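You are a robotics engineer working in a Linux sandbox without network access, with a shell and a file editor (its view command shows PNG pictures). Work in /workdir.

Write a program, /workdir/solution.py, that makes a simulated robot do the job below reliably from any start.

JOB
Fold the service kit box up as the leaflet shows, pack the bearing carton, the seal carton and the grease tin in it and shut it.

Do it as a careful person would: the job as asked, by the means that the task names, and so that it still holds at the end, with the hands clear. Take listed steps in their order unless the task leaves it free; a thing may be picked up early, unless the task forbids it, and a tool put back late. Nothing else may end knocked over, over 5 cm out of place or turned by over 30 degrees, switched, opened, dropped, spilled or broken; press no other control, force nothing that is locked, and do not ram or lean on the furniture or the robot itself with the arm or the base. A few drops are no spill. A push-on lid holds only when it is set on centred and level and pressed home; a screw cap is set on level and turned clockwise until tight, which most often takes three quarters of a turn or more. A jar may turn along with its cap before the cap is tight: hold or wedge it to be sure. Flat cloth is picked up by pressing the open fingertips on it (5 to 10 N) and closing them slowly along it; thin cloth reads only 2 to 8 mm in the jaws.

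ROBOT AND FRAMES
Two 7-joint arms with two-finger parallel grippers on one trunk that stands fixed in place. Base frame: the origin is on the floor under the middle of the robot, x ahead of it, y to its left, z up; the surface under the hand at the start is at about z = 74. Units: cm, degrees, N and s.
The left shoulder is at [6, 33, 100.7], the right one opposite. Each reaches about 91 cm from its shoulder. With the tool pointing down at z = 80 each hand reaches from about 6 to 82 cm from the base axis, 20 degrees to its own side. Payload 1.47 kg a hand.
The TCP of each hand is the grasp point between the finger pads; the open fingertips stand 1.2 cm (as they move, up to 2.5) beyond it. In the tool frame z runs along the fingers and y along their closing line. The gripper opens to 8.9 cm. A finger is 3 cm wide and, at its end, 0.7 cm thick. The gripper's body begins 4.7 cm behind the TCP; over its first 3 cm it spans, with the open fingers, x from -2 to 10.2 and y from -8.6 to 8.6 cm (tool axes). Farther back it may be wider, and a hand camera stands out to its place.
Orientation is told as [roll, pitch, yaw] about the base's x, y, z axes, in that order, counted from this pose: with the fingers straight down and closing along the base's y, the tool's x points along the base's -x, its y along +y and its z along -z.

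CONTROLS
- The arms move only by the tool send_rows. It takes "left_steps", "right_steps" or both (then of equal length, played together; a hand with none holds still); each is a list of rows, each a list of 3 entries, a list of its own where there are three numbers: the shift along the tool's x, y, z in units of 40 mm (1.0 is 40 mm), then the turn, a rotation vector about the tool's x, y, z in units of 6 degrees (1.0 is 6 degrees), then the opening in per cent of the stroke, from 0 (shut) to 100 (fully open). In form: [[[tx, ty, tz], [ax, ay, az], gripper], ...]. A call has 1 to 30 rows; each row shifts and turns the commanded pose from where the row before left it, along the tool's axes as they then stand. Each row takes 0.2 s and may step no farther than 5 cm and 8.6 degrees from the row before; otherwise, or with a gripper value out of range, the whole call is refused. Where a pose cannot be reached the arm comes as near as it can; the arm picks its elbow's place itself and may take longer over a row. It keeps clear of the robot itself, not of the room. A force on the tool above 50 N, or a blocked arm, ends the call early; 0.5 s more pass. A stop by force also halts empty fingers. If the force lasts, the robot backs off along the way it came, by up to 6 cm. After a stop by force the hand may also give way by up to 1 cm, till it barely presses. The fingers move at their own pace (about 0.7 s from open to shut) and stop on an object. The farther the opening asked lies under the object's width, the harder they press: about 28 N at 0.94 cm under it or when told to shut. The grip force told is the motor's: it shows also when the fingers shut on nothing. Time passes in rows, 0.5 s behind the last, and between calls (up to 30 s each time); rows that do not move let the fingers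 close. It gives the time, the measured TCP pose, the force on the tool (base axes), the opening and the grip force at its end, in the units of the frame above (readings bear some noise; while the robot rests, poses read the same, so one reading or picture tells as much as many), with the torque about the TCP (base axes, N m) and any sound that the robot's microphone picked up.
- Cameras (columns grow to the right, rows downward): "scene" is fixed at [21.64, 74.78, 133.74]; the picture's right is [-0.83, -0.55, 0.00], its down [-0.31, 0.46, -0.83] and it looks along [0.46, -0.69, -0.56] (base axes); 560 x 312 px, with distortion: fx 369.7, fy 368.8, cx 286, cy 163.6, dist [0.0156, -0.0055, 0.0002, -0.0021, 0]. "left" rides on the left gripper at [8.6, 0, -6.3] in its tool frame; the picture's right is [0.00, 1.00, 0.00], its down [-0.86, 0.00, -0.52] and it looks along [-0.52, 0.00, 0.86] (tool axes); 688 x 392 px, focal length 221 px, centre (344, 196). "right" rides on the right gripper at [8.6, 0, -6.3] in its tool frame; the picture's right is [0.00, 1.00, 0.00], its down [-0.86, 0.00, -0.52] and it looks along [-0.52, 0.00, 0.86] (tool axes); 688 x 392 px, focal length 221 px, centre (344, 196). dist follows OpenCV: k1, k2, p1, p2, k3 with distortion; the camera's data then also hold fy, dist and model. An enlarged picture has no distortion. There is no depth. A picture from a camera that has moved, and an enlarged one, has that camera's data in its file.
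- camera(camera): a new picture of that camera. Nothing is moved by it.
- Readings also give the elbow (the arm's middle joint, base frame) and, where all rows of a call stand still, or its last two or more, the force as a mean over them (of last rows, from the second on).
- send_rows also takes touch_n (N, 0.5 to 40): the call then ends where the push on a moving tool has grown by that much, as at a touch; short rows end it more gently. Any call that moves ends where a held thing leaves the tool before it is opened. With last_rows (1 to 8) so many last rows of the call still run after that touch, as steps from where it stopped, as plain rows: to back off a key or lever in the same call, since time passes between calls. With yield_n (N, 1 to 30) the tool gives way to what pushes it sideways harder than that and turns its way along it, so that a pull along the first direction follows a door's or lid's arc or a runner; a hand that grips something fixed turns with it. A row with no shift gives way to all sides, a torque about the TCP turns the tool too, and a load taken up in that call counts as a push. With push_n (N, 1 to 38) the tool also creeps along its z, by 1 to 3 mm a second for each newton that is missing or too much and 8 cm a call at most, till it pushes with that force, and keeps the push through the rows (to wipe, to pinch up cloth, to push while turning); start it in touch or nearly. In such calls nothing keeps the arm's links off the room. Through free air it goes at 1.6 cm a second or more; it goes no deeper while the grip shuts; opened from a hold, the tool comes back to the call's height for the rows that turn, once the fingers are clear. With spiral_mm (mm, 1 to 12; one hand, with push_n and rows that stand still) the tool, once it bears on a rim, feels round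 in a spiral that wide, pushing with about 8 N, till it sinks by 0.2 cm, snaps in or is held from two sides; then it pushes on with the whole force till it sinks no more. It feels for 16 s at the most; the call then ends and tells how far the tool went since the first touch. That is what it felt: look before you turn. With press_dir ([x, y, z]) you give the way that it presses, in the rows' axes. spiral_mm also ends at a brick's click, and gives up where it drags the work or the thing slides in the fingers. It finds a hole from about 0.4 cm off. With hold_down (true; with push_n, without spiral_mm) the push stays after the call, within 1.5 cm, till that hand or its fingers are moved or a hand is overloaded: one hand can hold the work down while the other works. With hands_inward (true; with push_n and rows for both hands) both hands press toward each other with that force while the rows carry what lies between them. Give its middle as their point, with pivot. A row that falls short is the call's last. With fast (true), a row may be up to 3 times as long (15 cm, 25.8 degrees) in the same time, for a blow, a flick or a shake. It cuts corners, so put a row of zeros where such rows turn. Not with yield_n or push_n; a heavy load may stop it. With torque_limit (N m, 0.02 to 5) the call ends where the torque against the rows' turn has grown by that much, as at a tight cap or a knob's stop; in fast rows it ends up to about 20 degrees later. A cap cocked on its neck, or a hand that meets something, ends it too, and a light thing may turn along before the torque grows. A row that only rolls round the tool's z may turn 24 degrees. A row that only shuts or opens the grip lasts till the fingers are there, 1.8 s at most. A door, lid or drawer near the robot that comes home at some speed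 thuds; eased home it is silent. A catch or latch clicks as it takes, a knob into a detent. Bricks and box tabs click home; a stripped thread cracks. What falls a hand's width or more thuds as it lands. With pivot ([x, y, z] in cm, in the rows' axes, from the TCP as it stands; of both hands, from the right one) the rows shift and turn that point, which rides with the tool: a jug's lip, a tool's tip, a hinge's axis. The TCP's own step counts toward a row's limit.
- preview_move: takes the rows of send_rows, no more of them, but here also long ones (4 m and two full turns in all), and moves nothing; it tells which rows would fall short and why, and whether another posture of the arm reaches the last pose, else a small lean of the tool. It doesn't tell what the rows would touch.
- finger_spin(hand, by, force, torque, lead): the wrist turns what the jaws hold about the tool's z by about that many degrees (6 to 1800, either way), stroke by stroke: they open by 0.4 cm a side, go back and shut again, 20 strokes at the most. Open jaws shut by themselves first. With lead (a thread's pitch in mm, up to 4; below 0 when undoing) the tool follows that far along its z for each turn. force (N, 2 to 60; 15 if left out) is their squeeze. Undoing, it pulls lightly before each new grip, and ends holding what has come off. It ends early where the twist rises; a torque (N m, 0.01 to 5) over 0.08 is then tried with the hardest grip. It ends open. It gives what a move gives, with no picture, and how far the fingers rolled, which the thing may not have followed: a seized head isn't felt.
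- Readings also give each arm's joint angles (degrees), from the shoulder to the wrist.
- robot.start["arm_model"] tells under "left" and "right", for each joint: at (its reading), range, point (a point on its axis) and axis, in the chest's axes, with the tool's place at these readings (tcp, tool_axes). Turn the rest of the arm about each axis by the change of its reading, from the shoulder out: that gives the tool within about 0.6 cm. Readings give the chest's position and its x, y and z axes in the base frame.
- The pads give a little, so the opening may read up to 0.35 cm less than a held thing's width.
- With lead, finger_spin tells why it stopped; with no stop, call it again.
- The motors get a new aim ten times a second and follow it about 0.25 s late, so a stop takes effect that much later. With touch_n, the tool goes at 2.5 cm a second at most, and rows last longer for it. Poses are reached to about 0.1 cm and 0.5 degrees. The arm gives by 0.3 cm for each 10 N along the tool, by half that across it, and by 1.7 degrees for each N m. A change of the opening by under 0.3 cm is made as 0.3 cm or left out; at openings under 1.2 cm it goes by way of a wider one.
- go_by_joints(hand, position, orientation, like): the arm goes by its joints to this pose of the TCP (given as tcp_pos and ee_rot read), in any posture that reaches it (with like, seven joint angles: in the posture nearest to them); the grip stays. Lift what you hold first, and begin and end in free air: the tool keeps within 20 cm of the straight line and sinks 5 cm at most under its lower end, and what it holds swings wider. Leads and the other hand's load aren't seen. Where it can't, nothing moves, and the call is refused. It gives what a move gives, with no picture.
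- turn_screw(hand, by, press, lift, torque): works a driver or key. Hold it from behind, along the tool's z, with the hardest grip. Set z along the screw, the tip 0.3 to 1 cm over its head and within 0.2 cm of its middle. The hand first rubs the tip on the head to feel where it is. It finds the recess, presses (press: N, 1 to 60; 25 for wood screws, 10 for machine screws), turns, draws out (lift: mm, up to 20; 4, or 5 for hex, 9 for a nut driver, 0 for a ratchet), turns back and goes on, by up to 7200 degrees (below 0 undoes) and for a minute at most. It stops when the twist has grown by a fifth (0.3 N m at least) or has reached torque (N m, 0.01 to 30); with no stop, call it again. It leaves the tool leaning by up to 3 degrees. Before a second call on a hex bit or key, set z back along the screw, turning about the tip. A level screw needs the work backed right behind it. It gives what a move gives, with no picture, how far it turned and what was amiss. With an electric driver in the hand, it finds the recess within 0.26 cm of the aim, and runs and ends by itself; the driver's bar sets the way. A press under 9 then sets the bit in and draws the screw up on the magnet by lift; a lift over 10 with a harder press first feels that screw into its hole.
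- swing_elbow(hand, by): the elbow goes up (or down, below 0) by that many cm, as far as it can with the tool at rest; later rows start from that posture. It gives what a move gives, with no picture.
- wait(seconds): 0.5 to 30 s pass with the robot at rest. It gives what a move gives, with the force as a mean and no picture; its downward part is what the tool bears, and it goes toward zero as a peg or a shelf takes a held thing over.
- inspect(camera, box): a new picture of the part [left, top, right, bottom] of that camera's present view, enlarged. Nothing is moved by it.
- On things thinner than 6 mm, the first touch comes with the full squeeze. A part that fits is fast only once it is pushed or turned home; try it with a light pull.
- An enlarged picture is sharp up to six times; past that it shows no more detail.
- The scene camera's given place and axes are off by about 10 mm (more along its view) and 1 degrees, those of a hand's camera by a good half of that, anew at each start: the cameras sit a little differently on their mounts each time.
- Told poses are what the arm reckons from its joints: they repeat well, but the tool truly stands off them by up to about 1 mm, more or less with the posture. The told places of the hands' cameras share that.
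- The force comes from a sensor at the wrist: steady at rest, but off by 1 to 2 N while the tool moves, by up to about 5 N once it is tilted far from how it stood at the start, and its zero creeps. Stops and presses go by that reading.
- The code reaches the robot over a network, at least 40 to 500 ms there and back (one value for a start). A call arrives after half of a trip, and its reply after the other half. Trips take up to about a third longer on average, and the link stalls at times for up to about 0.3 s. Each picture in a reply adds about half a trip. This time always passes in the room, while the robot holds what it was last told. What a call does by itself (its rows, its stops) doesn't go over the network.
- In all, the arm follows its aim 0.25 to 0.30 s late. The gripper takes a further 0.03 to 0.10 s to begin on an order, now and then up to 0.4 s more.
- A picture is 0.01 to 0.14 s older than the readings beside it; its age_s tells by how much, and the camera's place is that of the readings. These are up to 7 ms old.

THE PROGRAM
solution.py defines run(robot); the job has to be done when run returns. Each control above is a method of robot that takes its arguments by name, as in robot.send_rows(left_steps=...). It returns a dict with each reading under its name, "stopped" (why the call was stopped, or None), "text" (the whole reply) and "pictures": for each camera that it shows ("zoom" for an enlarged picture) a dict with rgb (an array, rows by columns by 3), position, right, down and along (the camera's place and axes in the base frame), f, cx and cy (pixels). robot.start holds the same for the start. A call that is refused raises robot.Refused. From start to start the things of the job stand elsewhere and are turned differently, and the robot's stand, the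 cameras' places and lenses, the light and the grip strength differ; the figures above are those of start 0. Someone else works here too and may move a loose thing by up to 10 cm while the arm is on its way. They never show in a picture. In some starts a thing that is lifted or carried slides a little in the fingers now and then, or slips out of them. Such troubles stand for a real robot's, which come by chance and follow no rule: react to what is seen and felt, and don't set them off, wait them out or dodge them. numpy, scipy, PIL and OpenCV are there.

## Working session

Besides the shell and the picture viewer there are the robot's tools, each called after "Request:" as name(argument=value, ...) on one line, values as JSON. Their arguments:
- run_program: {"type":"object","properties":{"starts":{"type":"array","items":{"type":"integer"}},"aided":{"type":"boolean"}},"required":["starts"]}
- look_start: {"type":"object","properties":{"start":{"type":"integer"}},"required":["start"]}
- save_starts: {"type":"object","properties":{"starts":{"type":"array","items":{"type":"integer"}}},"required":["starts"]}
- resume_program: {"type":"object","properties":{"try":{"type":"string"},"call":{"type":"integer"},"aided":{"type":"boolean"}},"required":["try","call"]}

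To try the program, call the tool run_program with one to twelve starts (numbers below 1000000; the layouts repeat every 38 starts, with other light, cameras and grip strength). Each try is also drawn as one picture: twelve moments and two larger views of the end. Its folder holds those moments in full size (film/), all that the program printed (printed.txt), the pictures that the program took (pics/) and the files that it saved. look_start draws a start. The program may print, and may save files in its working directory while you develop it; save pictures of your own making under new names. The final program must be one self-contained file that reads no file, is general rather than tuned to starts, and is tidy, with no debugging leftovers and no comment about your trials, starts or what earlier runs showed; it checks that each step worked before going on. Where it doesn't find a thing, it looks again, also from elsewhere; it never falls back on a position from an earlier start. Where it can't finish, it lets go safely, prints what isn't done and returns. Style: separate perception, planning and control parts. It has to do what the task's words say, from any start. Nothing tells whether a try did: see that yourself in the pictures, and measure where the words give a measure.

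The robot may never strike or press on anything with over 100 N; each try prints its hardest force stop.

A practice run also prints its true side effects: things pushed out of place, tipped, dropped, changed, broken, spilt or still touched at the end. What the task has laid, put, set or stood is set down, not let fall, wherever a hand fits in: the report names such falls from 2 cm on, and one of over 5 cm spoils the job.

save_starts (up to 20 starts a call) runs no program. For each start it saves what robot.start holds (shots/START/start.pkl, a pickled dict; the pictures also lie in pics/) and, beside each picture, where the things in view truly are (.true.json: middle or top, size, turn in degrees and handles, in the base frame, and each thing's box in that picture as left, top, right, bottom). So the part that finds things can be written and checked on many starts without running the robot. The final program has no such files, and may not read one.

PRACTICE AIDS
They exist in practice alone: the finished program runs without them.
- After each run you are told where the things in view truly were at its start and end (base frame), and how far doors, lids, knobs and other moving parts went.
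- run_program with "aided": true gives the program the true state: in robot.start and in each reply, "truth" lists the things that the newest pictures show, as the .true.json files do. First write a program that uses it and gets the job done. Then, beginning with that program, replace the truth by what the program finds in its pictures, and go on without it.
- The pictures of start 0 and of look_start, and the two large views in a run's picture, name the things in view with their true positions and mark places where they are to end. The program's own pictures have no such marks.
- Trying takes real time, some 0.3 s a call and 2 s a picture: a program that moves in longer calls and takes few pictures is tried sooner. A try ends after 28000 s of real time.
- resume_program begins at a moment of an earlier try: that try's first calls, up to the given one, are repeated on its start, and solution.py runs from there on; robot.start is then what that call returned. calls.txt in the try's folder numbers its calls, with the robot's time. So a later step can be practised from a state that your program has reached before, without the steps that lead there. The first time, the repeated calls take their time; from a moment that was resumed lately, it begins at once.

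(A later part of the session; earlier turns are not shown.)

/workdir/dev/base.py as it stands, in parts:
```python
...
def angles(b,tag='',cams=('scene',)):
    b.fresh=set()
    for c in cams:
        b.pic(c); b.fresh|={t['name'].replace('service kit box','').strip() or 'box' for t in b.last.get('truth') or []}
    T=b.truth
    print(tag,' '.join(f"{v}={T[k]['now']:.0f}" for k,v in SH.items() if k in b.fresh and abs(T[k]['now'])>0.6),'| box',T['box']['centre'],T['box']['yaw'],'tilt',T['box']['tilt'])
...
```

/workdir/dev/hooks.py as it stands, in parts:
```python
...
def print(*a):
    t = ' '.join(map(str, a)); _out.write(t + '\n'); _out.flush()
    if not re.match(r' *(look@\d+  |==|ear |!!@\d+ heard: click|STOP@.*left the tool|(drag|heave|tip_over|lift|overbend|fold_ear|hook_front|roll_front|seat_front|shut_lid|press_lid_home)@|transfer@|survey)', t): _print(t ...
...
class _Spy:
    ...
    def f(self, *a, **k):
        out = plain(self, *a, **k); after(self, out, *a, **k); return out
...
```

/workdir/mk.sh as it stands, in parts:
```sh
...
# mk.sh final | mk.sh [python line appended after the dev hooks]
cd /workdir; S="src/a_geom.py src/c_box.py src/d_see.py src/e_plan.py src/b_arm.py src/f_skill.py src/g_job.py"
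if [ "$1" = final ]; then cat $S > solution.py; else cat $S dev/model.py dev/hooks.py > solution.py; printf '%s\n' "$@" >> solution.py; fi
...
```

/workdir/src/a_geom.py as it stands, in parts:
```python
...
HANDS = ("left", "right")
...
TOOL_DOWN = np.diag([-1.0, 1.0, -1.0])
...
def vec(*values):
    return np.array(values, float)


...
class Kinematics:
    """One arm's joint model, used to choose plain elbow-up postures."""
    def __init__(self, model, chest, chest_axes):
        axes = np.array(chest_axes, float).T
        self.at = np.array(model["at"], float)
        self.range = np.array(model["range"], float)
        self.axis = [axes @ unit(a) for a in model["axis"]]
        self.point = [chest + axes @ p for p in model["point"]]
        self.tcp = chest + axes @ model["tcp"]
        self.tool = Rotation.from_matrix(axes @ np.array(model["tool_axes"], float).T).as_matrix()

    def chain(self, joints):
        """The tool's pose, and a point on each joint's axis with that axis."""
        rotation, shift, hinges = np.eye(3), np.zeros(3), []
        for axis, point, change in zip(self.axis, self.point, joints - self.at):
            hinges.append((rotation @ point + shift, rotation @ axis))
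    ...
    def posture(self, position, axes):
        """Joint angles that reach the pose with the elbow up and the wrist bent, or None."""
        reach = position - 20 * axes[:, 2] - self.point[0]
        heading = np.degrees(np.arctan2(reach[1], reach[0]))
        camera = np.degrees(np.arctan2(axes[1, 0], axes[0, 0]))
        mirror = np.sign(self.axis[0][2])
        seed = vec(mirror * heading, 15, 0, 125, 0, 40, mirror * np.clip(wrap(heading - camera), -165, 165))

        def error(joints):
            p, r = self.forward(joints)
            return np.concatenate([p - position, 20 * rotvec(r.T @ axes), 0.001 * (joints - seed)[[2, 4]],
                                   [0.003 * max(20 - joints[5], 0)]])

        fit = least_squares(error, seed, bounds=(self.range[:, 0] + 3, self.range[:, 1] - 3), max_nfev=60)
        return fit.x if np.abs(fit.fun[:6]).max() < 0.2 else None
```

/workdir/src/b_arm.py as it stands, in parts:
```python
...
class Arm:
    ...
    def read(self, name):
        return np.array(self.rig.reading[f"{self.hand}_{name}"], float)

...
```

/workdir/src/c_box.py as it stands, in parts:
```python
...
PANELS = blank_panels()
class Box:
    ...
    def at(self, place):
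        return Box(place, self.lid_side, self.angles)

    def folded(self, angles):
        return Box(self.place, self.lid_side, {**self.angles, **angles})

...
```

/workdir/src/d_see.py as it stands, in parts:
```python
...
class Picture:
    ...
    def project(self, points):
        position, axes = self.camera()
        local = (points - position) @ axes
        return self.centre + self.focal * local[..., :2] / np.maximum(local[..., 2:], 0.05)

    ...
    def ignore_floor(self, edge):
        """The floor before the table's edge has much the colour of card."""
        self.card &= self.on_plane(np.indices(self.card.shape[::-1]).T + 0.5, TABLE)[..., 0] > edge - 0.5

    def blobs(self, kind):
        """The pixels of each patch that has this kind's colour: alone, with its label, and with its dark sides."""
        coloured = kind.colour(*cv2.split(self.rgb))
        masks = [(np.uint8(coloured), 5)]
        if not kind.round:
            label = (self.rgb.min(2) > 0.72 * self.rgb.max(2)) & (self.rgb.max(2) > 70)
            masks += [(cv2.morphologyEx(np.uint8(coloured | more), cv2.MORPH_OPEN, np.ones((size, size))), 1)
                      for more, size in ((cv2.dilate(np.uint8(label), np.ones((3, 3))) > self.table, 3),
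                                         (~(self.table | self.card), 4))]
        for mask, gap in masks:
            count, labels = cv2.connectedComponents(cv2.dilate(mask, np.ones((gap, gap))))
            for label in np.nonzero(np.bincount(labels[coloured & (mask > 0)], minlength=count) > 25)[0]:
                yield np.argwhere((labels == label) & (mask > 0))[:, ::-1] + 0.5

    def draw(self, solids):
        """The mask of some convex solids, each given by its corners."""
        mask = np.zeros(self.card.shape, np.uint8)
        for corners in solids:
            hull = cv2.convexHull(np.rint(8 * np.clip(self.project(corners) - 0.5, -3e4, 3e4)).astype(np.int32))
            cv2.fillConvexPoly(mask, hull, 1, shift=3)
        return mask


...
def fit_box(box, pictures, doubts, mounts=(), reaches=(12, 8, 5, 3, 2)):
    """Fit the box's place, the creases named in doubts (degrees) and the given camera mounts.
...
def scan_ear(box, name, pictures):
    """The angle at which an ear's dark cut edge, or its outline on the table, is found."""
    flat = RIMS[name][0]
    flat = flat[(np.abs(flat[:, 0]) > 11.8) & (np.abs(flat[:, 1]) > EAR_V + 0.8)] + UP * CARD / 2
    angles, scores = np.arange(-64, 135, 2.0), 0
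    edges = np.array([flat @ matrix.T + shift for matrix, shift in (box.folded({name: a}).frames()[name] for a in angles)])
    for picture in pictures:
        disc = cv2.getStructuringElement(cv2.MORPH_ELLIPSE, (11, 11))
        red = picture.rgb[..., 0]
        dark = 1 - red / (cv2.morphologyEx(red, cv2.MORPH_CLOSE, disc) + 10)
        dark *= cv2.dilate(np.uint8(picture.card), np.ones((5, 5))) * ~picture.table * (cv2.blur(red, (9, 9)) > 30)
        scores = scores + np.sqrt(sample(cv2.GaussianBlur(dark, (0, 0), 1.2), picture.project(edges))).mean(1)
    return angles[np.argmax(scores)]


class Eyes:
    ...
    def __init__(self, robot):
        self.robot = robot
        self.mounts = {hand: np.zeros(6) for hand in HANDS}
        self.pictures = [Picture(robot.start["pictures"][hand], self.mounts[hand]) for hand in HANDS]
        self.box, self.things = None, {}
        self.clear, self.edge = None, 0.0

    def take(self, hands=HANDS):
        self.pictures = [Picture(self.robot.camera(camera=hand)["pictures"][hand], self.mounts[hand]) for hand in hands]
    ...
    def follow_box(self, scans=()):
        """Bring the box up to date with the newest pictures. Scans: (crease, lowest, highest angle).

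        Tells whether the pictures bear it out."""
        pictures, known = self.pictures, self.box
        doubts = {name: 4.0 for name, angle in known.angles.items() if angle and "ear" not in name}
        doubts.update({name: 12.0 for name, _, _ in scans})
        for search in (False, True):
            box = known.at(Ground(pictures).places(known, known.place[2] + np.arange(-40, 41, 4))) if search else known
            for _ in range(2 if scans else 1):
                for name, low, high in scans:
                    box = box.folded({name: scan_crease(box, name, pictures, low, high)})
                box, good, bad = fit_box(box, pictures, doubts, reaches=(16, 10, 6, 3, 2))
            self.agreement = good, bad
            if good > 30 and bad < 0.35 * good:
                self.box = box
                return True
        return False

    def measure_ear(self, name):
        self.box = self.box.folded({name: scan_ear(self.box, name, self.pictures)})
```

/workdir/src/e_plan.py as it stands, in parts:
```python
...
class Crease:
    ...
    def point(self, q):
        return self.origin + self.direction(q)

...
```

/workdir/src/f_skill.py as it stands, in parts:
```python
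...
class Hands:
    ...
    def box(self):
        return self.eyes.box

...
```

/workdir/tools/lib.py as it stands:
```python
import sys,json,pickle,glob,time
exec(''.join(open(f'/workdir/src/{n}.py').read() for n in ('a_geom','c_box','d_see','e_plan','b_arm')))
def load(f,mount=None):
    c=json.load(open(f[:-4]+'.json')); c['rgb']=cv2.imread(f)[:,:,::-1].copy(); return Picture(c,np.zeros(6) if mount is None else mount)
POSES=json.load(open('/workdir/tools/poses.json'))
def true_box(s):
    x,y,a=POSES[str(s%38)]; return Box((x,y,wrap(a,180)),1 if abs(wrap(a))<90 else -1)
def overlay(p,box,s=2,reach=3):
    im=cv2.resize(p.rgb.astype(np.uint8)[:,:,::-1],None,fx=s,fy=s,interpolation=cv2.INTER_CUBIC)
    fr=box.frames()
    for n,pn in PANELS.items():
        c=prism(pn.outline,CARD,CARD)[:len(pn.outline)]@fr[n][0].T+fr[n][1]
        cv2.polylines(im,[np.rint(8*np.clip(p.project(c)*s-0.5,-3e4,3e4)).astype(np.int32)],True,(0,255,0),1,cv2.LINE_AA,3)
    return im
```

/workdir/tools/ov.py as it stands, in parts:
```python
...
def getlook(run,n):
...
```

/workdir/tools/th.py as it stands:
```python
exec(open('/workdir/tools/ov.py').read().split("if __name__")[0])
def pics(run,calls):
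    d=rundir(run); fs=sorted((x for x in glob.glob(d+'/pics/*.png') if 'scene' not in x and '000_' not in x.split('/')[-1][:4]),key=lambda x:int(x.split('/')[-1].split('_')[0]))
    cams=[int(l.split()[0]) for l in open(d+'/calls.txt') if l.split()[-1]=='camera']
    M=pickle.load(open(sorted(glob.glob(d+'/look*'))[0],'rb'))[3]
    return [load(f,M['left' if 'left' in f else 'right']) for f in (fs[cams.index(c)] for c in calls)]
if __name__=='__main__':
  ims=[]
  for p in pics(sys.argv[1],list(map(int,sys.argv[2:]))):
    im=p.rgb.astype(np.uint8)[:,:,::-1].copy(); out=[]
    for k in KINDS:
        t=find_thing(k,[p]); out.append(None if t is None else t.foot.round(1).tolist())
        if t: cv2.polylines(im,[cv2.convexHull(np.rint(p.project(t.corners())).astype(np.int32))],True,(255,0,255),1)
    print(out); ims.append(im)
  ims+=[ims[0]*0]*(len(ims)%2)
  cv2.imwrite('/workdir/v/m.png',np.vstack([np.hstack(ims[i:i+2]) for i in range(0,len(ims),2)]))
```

View /workdir/v/a.png

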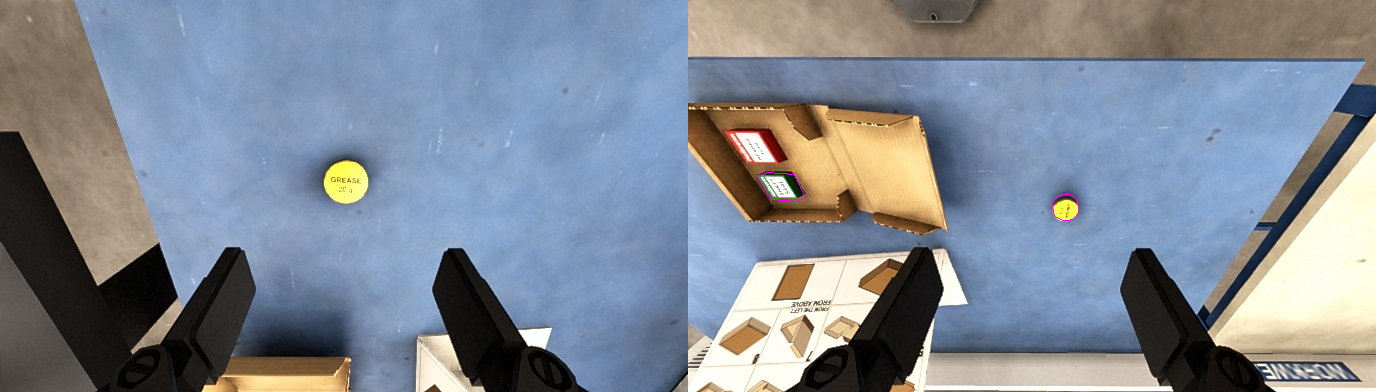

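```bash
cd /workdir && cat > /tmp/t16.py <<'E'
exec(open('/workdir/tools/th.py').read().split("if __name__=='__main__':\n  ims")[0])
for run,c,pt in (('063_start1',581,(58.2,42)),('063_start1',578,(58.2,42)),('063_start53',566,(59.8,35)),('063_start53',574,(59.8,35)),('063_start30',592,(77.9,17.5))):
    p=pics(run,[c])[0]; px=p.project(vec(*pt,75.7)).astype(int)
    r=p.rgb[px[1]-8:px[1]+8,px[0]-8:px[0]+8].reshape(-1,3)
    card=p.rgb[p.card]; 
    print(run,c,np.percentile(r,[30,80],axis=0).tolist(),'card',np.percentile(card,[50,98],axis=0).tolist(),'table',np.median(p.rgb[p.table],0))
p=pics('063_start1',[578])[0]
for xy in ((190,170),(140,130),(205,205)): print(p.rgb[xy[1]-2:xy[1]+3,xy[0]-2:xy[0]+3].mean((0,1)))
# start pictures: tin and brightest card
for s in range(38):
    best=None
    for h in HANDS:
        p=load(f'/workdir/shots/{s}/pics/000_{h}.png'); t=json.load(open(f'/workdir/shots/{s}/pics/000_{h}.true.json'))
        for x in (t if isinstance(t,list) else t['things']):
            if x['name']=='grease tin':
                px=p.project(vec(*x['centre'][:2],75.7)).astype(int)
                r=p.rgb[max(px[1]-6,0):px[1]+6,max(px[0]-6,0):px[0]+6].reshape(-1,3)
                if len(r): 
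                    y=r[np.argsort(r[:,1]-r[:,2])[-15:]].mean(0); print(s,y.round().astype(int).tolist(),end='; ')
E
python3 /tmp/t16.py
```

```text
063_start1 581 [[253.0, 248.0, 97.0], [255.0, 255.0, 125.0]] card [[128.0, 102.0, 60.0], [255.0, 229.0, 159.0]] table [129. 155. 190.]
063_start1 578 [[254.0, 251.0, 74.0], [255.0, 255.0, 81.0]] card [[151.0, 119.0, 92.0], [255.0, 225.0, 158.0]] table [128. 155. 190.]
063_start53 566 [[220.0, 196.5, 86.0], [240.0, 215.0, 122.0]] card [[120.0, 90.0, 57.0], [245.0, 222.0, 147.0]] table [ 68.  87. 123.]
063_start53 574 [[217.5, 194.5, 86.5], [236.0, 211.0, 123.0]] card [[121.0, 91.0, 58.0], [241.0, 220.0, 147.0]] table [ 67.  85. 121.]
063_start30 592 [[204.5, 167.5, 54.0], [249.0, 213.0, 90.0]] card [[137.0, 99.0, 59.0], [201.0, 162.0, 100.0]] table [ 76.  92. 118.]
[250.96 210.32 138.96]
[199.36 151.88  93.32]
[228.24 183.16 115.92]
0 [239, 209, 39]; 1 [255, 254, 68]; 1 [219, 206, 50]; 2 [231, 203, 38]; 2 [245, 202, 34]; 3 [204, 169, 32]; 3 [231, 195, 34]; 4 [210, 170, 28]; 4 [11, 11, 10]; 5 [217, 193, 36]; 5 [236, 205, 34]; 6 [224, 181, 29]; 6 [217, 179, 30]; 7 [204, 183, 38]; 8 [204, 171, 34]; 9 [189, 154, 25]; 9 [194, 148, 20]; 10 [210, 180, 28]; 10 [197, 165, 24]; 11 [254, 209, 37]; 12 [250, 211, 39]; 12 [207, 181, 46]; 13 [234, 214, 57]; 13 [236, 214, 49]; 14 [219, 194, 41]; 15 [204, 178, 34]; 16 [202, 174, 31]; 16 [228, 188, 38]; 17 [213, 187, 49]; 18 [235, 202, 40]; 18 [230, 195, 35]; 19 [255, 230, 51]; 19 [255, 227, 51]; 20 [237, 206, 47]; 20 [208, 189, 51]; 21 [109, 92, 23]; 21 [214, 185, 37]; 22 [254, 237, 43]; 22 [190, 176, 39]; 23 [196, 170, 30]; 24 [194, 163, 26]; 24 [231, 191, 39]; 25 [206, 181, 42]; 25 [207, 181, 40]; 26 [207, 160, 31]; 26 [166, 138, 21]; 27 [207, 183, 40]; 27 [249, 189, 35]; 28 [232, 205, 49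]; 28 [255, 227, 48]; 29 [214, 194, 43]; 30 [254, 237, 50]; 30 [255, 228, 50]; 31 [254, 219, 84]; 31 [218, 183, 33]; 32 [237, 202, 41]; 33 [217, 178, 30]; 33 [224, 191, 38]; 34 [255, 227, 53]; 34 [255, 227, 50]; 35 [205, 180, 40]; 36 [253, 214, 52]; 37 [254, 221, 45]; 37 [226, 212, 50]; 
```

```bash
cd /workdir && python3 tools/ov.py 063_start61 337t 575t 587t; sed -n '/== fold the wings/,/== fold the back/p' runs/063_start61/dev.txt | cut -c1-130
```

```text
== fold the wings and the flap @459 t=827.5
  look@467  (387, 55) [ 0.11 -0.29 -0.11] FW=82/89 WT=89/94 IW=89/85
  look@471  (298, 56) [ 0.12 -0.39  0.17] FW=77/89 WT=84/94
  look@476  (176, 3) [ 0.13 -0.4  -0.09] FW=80/89 WT=84/94
tip_over@484 nW 37 1  | nW=14 
  look@492  (394, 45) [ 0.12 -0.28 -0.1 ] FW=76/89 WT=79/92 nW=13/14
  look@496  (330, 29) [ 0.15 -0.34  0.21] FW=80/89 WT=81/92
  look@501  (155, 5) [ 0.14 -0.36  0.31] FW=83/89 WT=81/92
tip_over@509 fW 37 1  | fW=13 
  look@517  (381, 44) [ 0.13 -0.3  -0.22] FW=77/89 WT=77/92 fW=13/13
  look@521  (371, 22) [ 0.09 -0.22  0.04] WT=77/92
  look@526  (173, 4) [ 0.14 -0.37 -0.1 ] WT=77/92
tip_over@534 FL 43  | FL=19 
  look@542  (415, 26) [ 0.13 -0.2   0.  ] FW=79/89 WT=75/92 fW=7/13 FL=24/19
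  look@546  (256, 20) [ 0.02 -0.14 -0.  ] FW=79/89 WT=75/92 FL=23/19
  look@551  (142, 3) [ 0.04 -0.13  0.01] FW=79/89 WT=75/92
lift@555 nW 4  | nW=39 
  look@557  (99, 2) [ 0.06 -0.09 -0.21] FW=79/89 WT=75/92 nW=37/39
overbend@564 nW 150 14 3  | nW=101 
  look@566 BAD (109, 51) [ 0.06 -0.09 -0.21] FW=79/89 WT=75/92 nW=37/101
  look@569  (178, 9) [-0.01  0.   -0.21] FW=81/89 WT=74/92 nW=121/101
lift@573 fW 4  | fW=43 
  look@575 BAD (56, 63) [-0.01  0.02 -0.04] FW=81/89 WT=74/92 fW=17/43
  look@578  (183, 6) [ 0.01  0.09 -0.07] FW=84/89 WT=73/92 fW=38/43
overbend@585 fW 150 14 3  | fW=100 
  look@587 BAD (81, 84) [ 0.01  0.09 -0.07] FW=84/89 WT=73/92 fW=38/100
  look@590  (187, 5) [-0.04  0.12 -0.08] WT=72/92 fW=97/100
lift@594 FL 4  | FL=45 
  look@596  (142, 33) [-0.04 -0.07  0.29] WT=72/92 FL=42/45
== fold the back wall @596 t=1079.8
```

View /workdir/v/m.png

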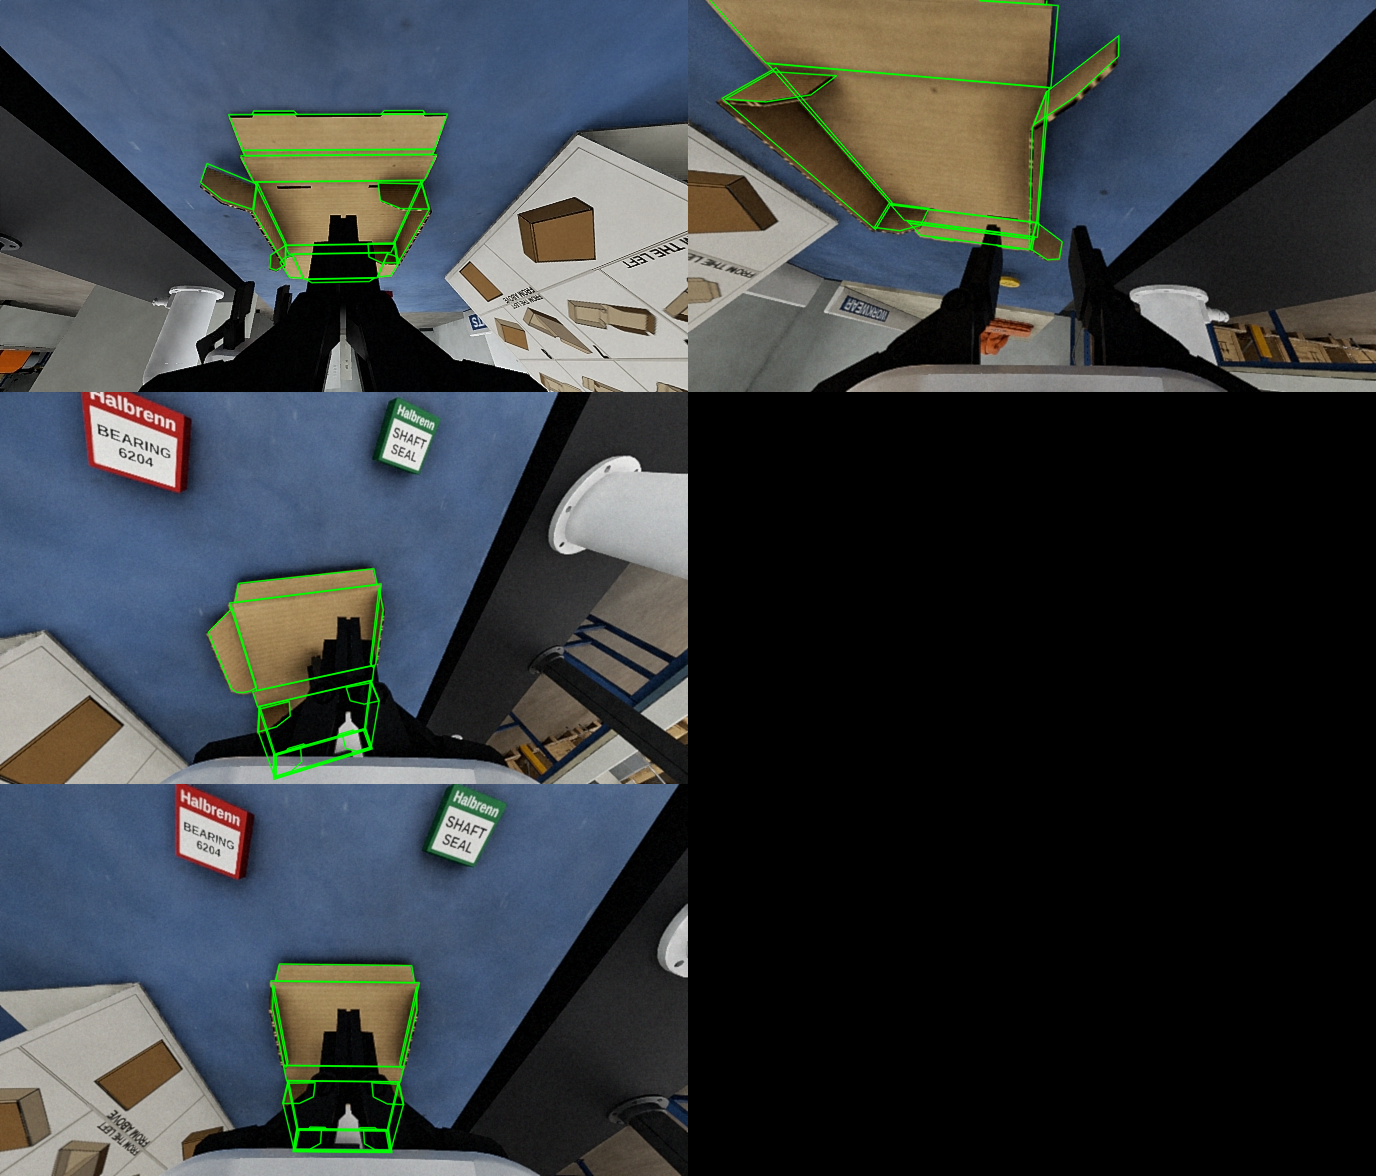

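```bash
cd /workdir && cat > /tmp/t17.py <<'E'
exec(open('/workdir/tools/ov.py').read().split("if __name__")[0])
for run,n in [a.split(':') for a in sys.argv[1:]]:
    b,t,P,sc=getlook(run,n)
    print(run,n,[s[0] for s in sc],{k:(round(b.angles[k]),round(t.angles[k])) for k in PANELS if abs(b.angles[k]-t.angles[k])>8})
    for p in P: p.ignore_floor(25)
    for nm,bx in (('est',b),('true',t)):
        print('   ',nm,fit_box(bx,P,{k:4 for k,a in bx.angles.items() if a and 'ear' not in k},reaches=(16,10,6,3,2))[1:],end='')
    print()
E
python3 /tmp/t17.py 063_start61:311 063_start61:337 063_start61:355 063_start53:201 063_start29:184 063_start29:210 063_start9:184 063_start9:233 063_start9:259; grep -h "^  ear" runs/063_*/dev.txt | tr -d '\n' | sed 's/ear//g'
```

```text
063_start61 311 ['far side'] {'far front ear': (-50, 88)}
    est (194, 103)    true (237, 52)
063_start61 337 [] {'far front ear': (134, 88), 'far back ear': (134, 89)}
    est (189, 134)    true (224, 77)
063_start61 355 ['near side'] {'far front ear': (134, 88), 'far back ear': (134, 89), 'near front ear': (-49, 86)}
    est (158, 121)    true (243, 31)
063_start53 201 [] {}
    est (207, 84)    true (239, 61)
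063_start29 184 ['far side'] {'far front ear': (-49, 83)}
    est (234, 82)    true (276, 33)
063_start29 210 [] {'far front ear': (134, 83)}
    est (224, 84)    true (250, 53)
063_start9 184 [] {}
    est (234, 87)    true (261, 60)
063_start9 233 ['far side'] {'far front ear': (-49, 85)}
    est (179, 93)    true (243, 32)
063_start9 259 [] {'far front ear': (134, 85), 'far back ear': (134, 82)}
    est (222, 94)    true (248, 62)
   fFE=88/85   fBE=134/87   nFE=134/86   nBE=114/86   fFE=134/86   fBE=122/86   nFE=134/86   nBE=134/86   fFE=80/81   fBE=114/80   nFE=82/81   nBE=84/81   fFE=134/83   fBE=86/82   nFE=108/83   nBE=134/86   fFE=126/80   fBE=134/82   nFE=78/79   nBE=90/79   fFE=72/73   fBE=80/76   nFE=70/73   nBE=76/73   fFE=134/88   fBE=134/89   nFE=90/86   nBE=134/87   fFE=134/85   fBE=134/82   nFE=86/84   nBE=86/81
```

```bash
cd /workdir && sed -i 's/np.arange(-64, 135, 2.0)/np.arange(-64, 101, 2.0)/' src/d_see.py && cat > /tmp/t18.py <<'E'
exec(open('/workdir/tools/ov.py').read().split("if __name__")[0])
AB={'fFE':'far front ear','nFE':'near front ear','fBE':'far back ear','nBE':'near back ear'}
for d in sorted(glob.glob('/workdir/runs/06[23]_*')):
    run=d.split('/')[-1]; dev=open(d+'/dev.txt').read(); looks=sorted(int(f[-8:-4]) for f in glob.glob(d+'/look*'))
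    out=run[4:]
    for n,ab in re.findall(r'fold_ear@(\d+).*?\n(?:.*\n)*?  ear (\w+)=',dev):
        n=min(l for l in looks if l>int(n)); b,t,P,_=getlook(run,n)
        for p in P: p.ignore_floor(25)
        t2=b.folded({k:t.angles[k] for k in ('far side','near side')}).at(t.place)
        out+=f' | {ab} {scan_ear(t2,AB[ab],P):.0f}/{t.angles[AB[ab]]:.0f}'
        neg=[k for k in AB.values() if t.angles[k]<0 and k.split()[0]==AB[ab].split()[0]]
        out+=''.join(f' ({scan_ear(t2,k,P):.0f}/{t.angles[k]:.0f})' for k in neg)
    print(out)
E
python3 /tmp/t18.py
```

```text
start0 | fFE 94/87 (-46/-45) | fBE 32/87 | nFE 96/86 (22/-45) | nBE 86/87 | nBE 88/91
start10 | fFE 82/79 (6/-45) | fBE 78/78 | nFE 88/81 (26/-45) | nBE 32/78
start15 | fFE 100/90 (22/-45) | fBE 42/91 | fBE 40/95 | nFE 100/90 (-46/-45) | nBE 90/88
start23 | fFE 56/87 (-50/-45) | fBE 94/90 | nFE 100/87 (-48/-45) | nBE 100/87
start26 | fFE 100/90 (20/-45) | fBE 86/87 | nFE 98/89 (24/-45) | nBE 90/90
start4 | fFE 86/85 (30/-45) | fBE 84/83 | nFE 86/86 (-64/-45) | nBE 88/82
start1 | fFE 88/85 (8/-45) | fBE 96/87 | nFE 88/86 (-54/-45) | nBE 100/86
start16 | fFE 86/86 (-48/-45) | fBE 86/86 | nFE 84/86 (-48/-45) | nBE 98/86
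start24 | fFE 80/81 (-46/-45) | fBE 100/80 | nFE 82/81 (22/-45) | nBE 80/81
start29 | fFE 84/83 (-6/-45) | fBE 84/82 | nFE 100/83 (26/-45) | nBE 88/86
start30 | fFE 78/80 (-8/-45) | fBE 82/82 | nFE 78/79 (-48/-45) | nBE 88/79
start53 | fFE 70/73 (22/-45) | fBE 82/76 | nFE 70/73 (-42/-45) | nBE 78/73
start61 | fFE 92/88 (24/-45) | fBE 94/89 | nFE 92/86 (26/-45) | nBE 96/87
start9 | fFE 84/85 (18/-45) | fBE 88/82 | nFE 86/84 (26/-45) | nBE 86/81
```

```bash
cd /workdir && sed -n '/== roll the/,/== pack/p' runs/063_start53/dev.txt | grep -v "look@.*)\s*\[[^]]*\]\s*$" | cut -c1-130; for r in runs/06[23]_*; do echo $r $(grep -h "seat_front\|heard" $r/dev.txt | sed 's/fS.*FW/FW/;s/ fW.*//' | cut -c1-60 | tr '\n' ' '); done
```

```text
== roll the front wall over and lock it @235 t=442.0
  look@247  (322, 41) [ 0.11 -0.06 -0.35] fS=95/90
tip_over@260 FW 48  | FW=15 
  look@268  (405, 18) [-0.03 -0.07 -0.56] FW=15/15
  look@272  (251, 59) [ 0.06 -0.24 -0.35] fS=74/82
lift@281 FW 3  | FW=40 
  look@283  (113, 37) [ 0.12 -0.02 -0.17] FW=43/40
hook_front@286 105  | fS=84 nS=83 fFE=75 nFE=75 fBE=76 nBE=73 FW=34 WT=27 IW=18 
  look@288  (79, 27) [ 0.11 -0.05  0.1 ] FW=33/34 WT=45/27 IW=0/18
   STOP@296 stopped in row 3 (right hand): the held thing left the tool; the commanded pose is now the measured one
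   STOP@300 stopped in row 3 (right hand): the held thing left the tool; the commanded pose is now the measured one
roll_front@305  | fS=88 nS=88 fFE=90 nFE=90 fBE=76 nBE=73 FW=90 WT=71 IW=108 
  look@307  (97, 25) [ 0.13 -0.07 -0.26] FW=91/90 WT=80/71 IW=98/108
   !!@313 heard: click, click
seat_front@316 4.12 | fS=88 nS=88 fFE=90 nFE=90 fBE=76 nBE=73 FW=89 WT=81 IW=98 
  look@318  (94, 26) [ 0.17 -0.1  -0.31] FW=90/89 WT=90/81 IW=89/98
== fold the wings and the flap @318 t=581.3
  look@326  (417, 18) [-0.05 -0.06 -0.66] WT=90/81 IW=89/98
  look@330  (273, 60) [ 0.07 -0.08 -0.72] WT=90/81 IW=89/98
  look@335  (193, 13) [-0.1  -0.08 -0.23] WT=90/81 IW=89/98
tip_over@343 nW 37 1  | nW=13 
  look@351  (420, 27) [-0.11 -0.07 -0.78] WT=91/79 IW=89/100 nW=6/13
  look@355  (280, 60) [ 0.04 -0.12 -0.63] WT=91/79 IW=89/100
  look@360  (152, 45) [-0.15  0.08 -0.7 ] fS=84/88 WT=91/79 IW=89/100
tip_over@368 nW 37 1  | nW=14 
  look@376  (409, 25) [-0.06 -0.06 -0.64] WT=92/78 IW=89/101 nW=10/14
  look@380  (325, 23) [-0.02 -0.08 -0.47] WT=92/78 IW=89/101
  look@385  (202, 10) [-0.06 -0.08 -0.51] WT=92/78 IW=89/101
tip_over@393 fW 37 1  | fW=13 
  look@401  (411, 20) [-0.08 -0.08 -0.61] WT=92/77 IW=89/102 fW=10/13
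  look@405  (399, 26) [-0.08 -0.07 -0.51] WT=99/77 IW=94/102
  look@410  (213, 21) [-0.06 -0.13 -0.26] WT=99/77 IW=94/102
tip_over@418 FL 43  | FL=17 
  look@426  (402, 29) [-0.01 -0.03 -0.44] WT=99/77 IW=93/102 FL=17/17
  look@430  (250, 29) [-0.04 -0.09 -0.45] WT=99/77 IW=93/102 fW=6/13
  look@435  (143, 4) [-0.01 -0.09 -0.67] WT=99/77 IW=93/102 fW=6/13
lift@439 nW 4  | nW=44 
  look@441  (93, 7) [-0.06 -0.15 -0.52] WT=99/77 IW=93/102 nW=38/44
overbend@448 nW 150 14 3  | nW=101 
  look@450  (117, 2) [-0.01 -0.09 -0.56] WT=99/77 IW=93/102 nW=101/101
lift@454 fW 4  | fW=12 
  look@456  (99, 4) [-0.01 -0.13 -0.59] WT=99/77 IW=93/102 fW=8/12
lift@460 fW 5  | fW=12 
  look@462  (99, 5) [ 0.02 -0.17 -0.55] WT=99/77 IW=93/102 fW=7/12
lift@466 fW 6  | fW=39 
  look@468  (109, 1) [ 0.01 -0.14 -0.65] WT=99/77 IW=93/102 fW=35/39
overbend@475 fW 150 14 3  | fW=101 
  look@477  (118, 4) [-0.03 -0.24 -0.59] WT=99/77 IW=93/102 fW=100/101
lift@481 FL 4  | FL=46 
  look@483  (137, 2) [-0.1  -0.08 -0.56] WT=99/77 IW=93/102 FL=46/46
== fold the back wall @483 t=889.4
  look@491  (417, 17) [-0.02 -0.12 -0.51] WT=99/77 IW=93/102
  look@495  (367, 23) [-0.02 -0.11 -0.43] WT=99/77 IW=93/102
  look@500  (195, 16) [ 0.03 -0.08 -0.15] WT=99/77 IW=93/102
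tip_over@508 BW 60  | BW=12 
  look@516  (442, 15) [-0.03 -0.07 -0.72] WT=99/72 IW=93/107 BW=13/12
== pack the cartons and the tin @516 t=953.9
runs/062_start0 !!@399 heard: click, click seat_front@406 4.01 | FW=89 WT=93 IW=86
runs/062_start10 !!@378 heard: click, click seat_front@385 3.96 | FW=89 WT=92 IW=87
runs/062_start15 !!@314 heard: click, click seat_front@320 4.04 | FW=89 WT=92 IW=87
runs/062_start23 !!@418 heard: click, click seat_front@425 3.99 | FW=89 WT=94 IW=85
runs/062_start26 !!@347 heard: click, click seat_front@354 4.01 | FW=89 WT=94 IW=85
runs/062_start4 !!@360 heard: click, click seat_front@367 4.06 | FW=89 WT=94 IW=85
runs/063_start1 !!@369 heard: click, click seat_front@376 4.02 | FW=89 WT=90 IW=89
runs/063_start16 !!@393 heard: click, click seat_front@400 4.05 | FW=89 WT=88 IW=91
runs/063_start24 !!@309 heard: click, click seat_front@315 4.04 | FW=89 WT=94 IW=85
runs/063_start29 !!@320 heard: click, click seat_front@327 3.97 | FW=89 WT=94 IW=85
runs/063_start30 !!@315 heard: click, click seat_front@322 4.04 | FW=89 WT=92 IW=87
runs/063_start53 !!@313 heard: click, click seat_front@316 4.12 | FW=89 WT=81 IW=98
runs/063_start61 !!@451 heard: click, click seat_front@457 4.05 | FW=89 WT=94 IW=85
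runs/063_start9 !!@368 heard: click, click seat_front@375 4.03 | FW=89 WT=92 IW=87
```

```bash
cd /workdir && for r in runs/06[23]_*; do echo ${r#runs/06} $(grep -h "^lift@\|^tip_over@\|^heave\|^hook\|^roll" $r/dev.txt | sed 's/@[0-9]*//; s/tip_over/T/; s/lift/L/; s/^heave.*fS=\([0-9]*\).*/H\1/; s/^heave.*/H/; s/^hook.*/hook/; s/^roll.*FW=\([0-9]*\).*/roll\1/; s/ [0-9 ]* | [a-zA-Z]*=/=/; s/ //g' | tr '\n' ' '); done
```

```text
2_start0 H8 LfS=42 TnS=15 LnS=43 TFW=21 LFW=42 hook roll89 TnW=13 TfW=13 TFL=19 LnW=43 LfW=39 LFL=39 TBW=2 TBW=18
2_start10 H8 LfS=43 TnS=15 LnS=42 TFW=20 LFW=42 hook roll49 roll89 TnW=13 TfW=13 TFL=18 LnW=43 LfW=41 LFL=39 TBW=17
2_start15 H8 LfS=43 TnS=15 LnS=43 TFW=21 LFW=42 hook roll89 TnW=7 TnW=0 TnW=3 TfW=13 TFL=16 LnW=43 LfW=12 LfW=40 LFL=45 TBW=20
2_start23 H8 LfS=43 TnS=16 LnS=44 TFW=21 LFW=42 hook roll89 TnW=2 TnW=0 TnW=12 TfW=13 TFL=18 LnW=43 LfW=41 LFL=45 TBW=18
2_start26 H8 LfS=43 TnS=15 LnS=43 TFW=21 LFW=42 hook roll89 TnW=13 TfW=13 TFL=17 LnW=41 LfW=38 LFL=41 TBW=19
2_start4 H8 LfS=43 TnS=15 LnS=44 TFW=19 LFW=41 hook roll89 TnW=13 TfW=9 TFL=19 LnW=42 LfW=8 LfW=41 LFL=41 TBW=19
3_start1 H8 LfS=43 LfS=47 TnS=15 LnS=42 TFW=21 LFW=42 hook roll89 TnW=13 TfW=13 TFL=19 LnW=41 LfW=41 LFL=44 TBW=19
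3_start16 H8 LfS=44 TnS=15 LnS=41 TFW=22 LFW=41 hook roll89 TnW=13 TfW=13 TFL=19 LnW=41 LfW=40 LFL=40 TBW=19
3_start24 H8 LfS=42 TnS=15 LnS=43 TFW=20 LFW=41 hook roll89 TnW=13 TfW=13 TFL=19 LnW=43 LfW=41 LFL=44 TBW=19
3_start29 H8 LfS=43 TnS=15 LnS=43 TFW=21 LFW=41 hook roll89 TnW=13 TfW=13 TFL=19 LnW=41 LfW=39 LFL=44 TBW=20
3_start30 H8 LfS=42 TnS=15 LnS=44 TFW=20 LFW=42 hook roll50 roll89 TnW=13 TnW=15 TfW=13 TFL=18 LnW=46 LfW=40 LFL=42 TBW=20
3_start53 H8 LfS=41 TnS=15 LnS=42 TFW=15 LFW=40 hook roll90 TnW=13 TnW=14 TfW=13 TFL=17 LnW=44 LfW=12 LfW=12 LfW=39 LFL=46 TBW=12
3_start61 H8 LfS=41 TnS=16 LnS=44 TFW=21 LFW=41 hook roll89 TnW=14 TfW=13 TFL=19 LnW=39 LfW=43 LFL=45 TBW=19
3_start9 H8 LfS=40 TnS=15 LnS=43 TFW=21 LFW=42 hook roll89 TnW=13 TfW=11 TfW=14 TFL=19 LnW=42 LfW=40 LFL=45 TBW=19
```

```bash
cd /workdir && python3 - <<'E'
def sub(p,*pairs):
    s=open(p).read()
    for a,b in pairs:
        if isinstance(a,tuple): a=s[s.index(a[0]):s.index(a[1])]
        assert a in s,a
        s=s.replace(a,b,1)
    open(p,'w').write(s)
sub('src/d_see.py',
(("    def blobs(self, kind):","    def draw(self, solids):"),'''    def blobs(self, kind):
        """The pixels of each patch of this kind's colour: under more or less glare, with its label, with its dark sides."""
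        white = self.rgb.min(2)
        shades = [kind.colour(*cv2.split(self.rgb - glare * white[..., None])) for glare in (0, 0.4, 0.7)]
        patches = [(shade, np.uint8(shade), 5) for shade in shades]
        if not kind.round:
            label = cv2.dilate(np.uint8(white > np.maximum(0.72 * self.rgb.max(2), 50)), np.ones((3, 3))) > self.table
            patches += [(shades[1], cv2.morphologyEx(np.uint8(shades[0] | more), cv2.MORPH_OPEN, np.ones((size, size))), 1)
                        for more, size in ((label, 3), (~(self.table | self.card), 4))]
        for coloured, mask, gap in patches:
            count, labels = cv2.connectedComponents(cv2.dilate(mask, np.ones((gap, gap))))
            for label in np.nonzero(np.bincount(labels[coloured & (mask > 0)], minlength=count) > 25)[0]:
                yield np.argwhere((labels == label) & (mask > 0))[:, ::-1] + 0.5

'''),
("        self.clear, self.edge = None, 0.0\n","        self.clear, self.edge = None, 0.0\n        self.fixed = set()\n"),
('''if angle and "ear" not in name}''','''if angle and "ear" not in name and name not in self.fixed}'''),
('''    def measure_ear(self, name):''','''    def expect(self, angles, fixed=False):
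        """Take creases to stand at these angles; fixed ones are no longer fitted."""
        self.box = self.box.folded(angles)
        self.fixed |= set(angles) if fixed else set()

    def measure_ear(self, name):'''))
sub('src/a_geom.py',
('''        self.tool = Rotation.from_matrix(axes @ np.array(model["tool_axes"], float).T).as_matrix()
''','''        self.tool = Rotation.from_matrix(axes @ np.array(model["tool_axes"], float).T).as_matrix()

    def reach(self, position, axes):
        """The line from the shoulder to the wrist for a pose of the tool."""
        return position + axes[:, 2] * ((self.point[5] - self.tcp) @ self.tool[:, 2]) - self.point[1]
'''),
("reach = position - 20 * axes[:, 2] - self.point[0]","reach = self.reach(position, axes)"))
E
cat > /tmp/t19.py <<'E'
exec(open('/workdir/tools/lib.py').read())
st=pickle.load(open('/workdir/shots/30/start.pkl','rb'))
k=Kinematics(st['arm_model']['right'],np.array(st['chest position']),st['chest axes'])
print([p.round(1) for p in k.point],k.tcp,(k.point[5]-k.tcp)@k.tool)
for p,r in (((70.71,-.81,81.17),(0,0,-176.4)),((70.31,-.98,86.73),(0,0,-176)),((70.7,-.84,76.62),(0,0,-176)),((73.5,-44,89.5),(0,0,157)),((72.85,-44,76.6),(0,0,157)),((36,-38,77),(0,0,170)),((30,-38,77),(0,0,170))):
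    R=Rotation.from_euler('xyz',r,degrees=True).as_matrix()@TOOL_DOWN; j=k.posture(vec(*p),R)
    print(p,np.linalg.norm(k.reach(vec(*p),R)).round(1),None if j is None else j.round())
E
python3 /tmp/t19.py
```

```text
[array([  6. , -33. , 100.7]), array([  6. , -33. , 100.7]), array([  0.2, -51.4, 122.8]), array([  5.2, -50.9, 124.5]), array([ 37.9, -38.4, 122.6]), array([ 37.9, -38.4, 122.6]), array([ 44.6, -34.8, 112.9])] [ 44.643046 -34.79893   97.93    ] [  6.68832022  -3.62581427 -24.67231537]
(70.71, -0.81, 81.17) 72.5 [26. 75. -0. 23.  0. 82. 23.]
(70.31, -0.98, 86.73) 72.6 [27. 70. -0. 23.  0. 86. 22.]
(70.7, -0.84, 76.62) 72.3 [26. 74. -0. 32. -0. 74. 22.]
(73.5, -44, 89.5) 69.7 [-9. 50. -0. 56. -0. 75. 14.]
(72.85, -44, 76.6) 67.8 [-9. 55. -0. 67. -0. 58. 14.]
(36, -38, 77) 30.4 [ -9.  -5.   0. 163.  -0.  22.   1.]
(30, -38, 77) 24.5 [-12. -17.   0. 174.  -0.  23.  -2.]
```

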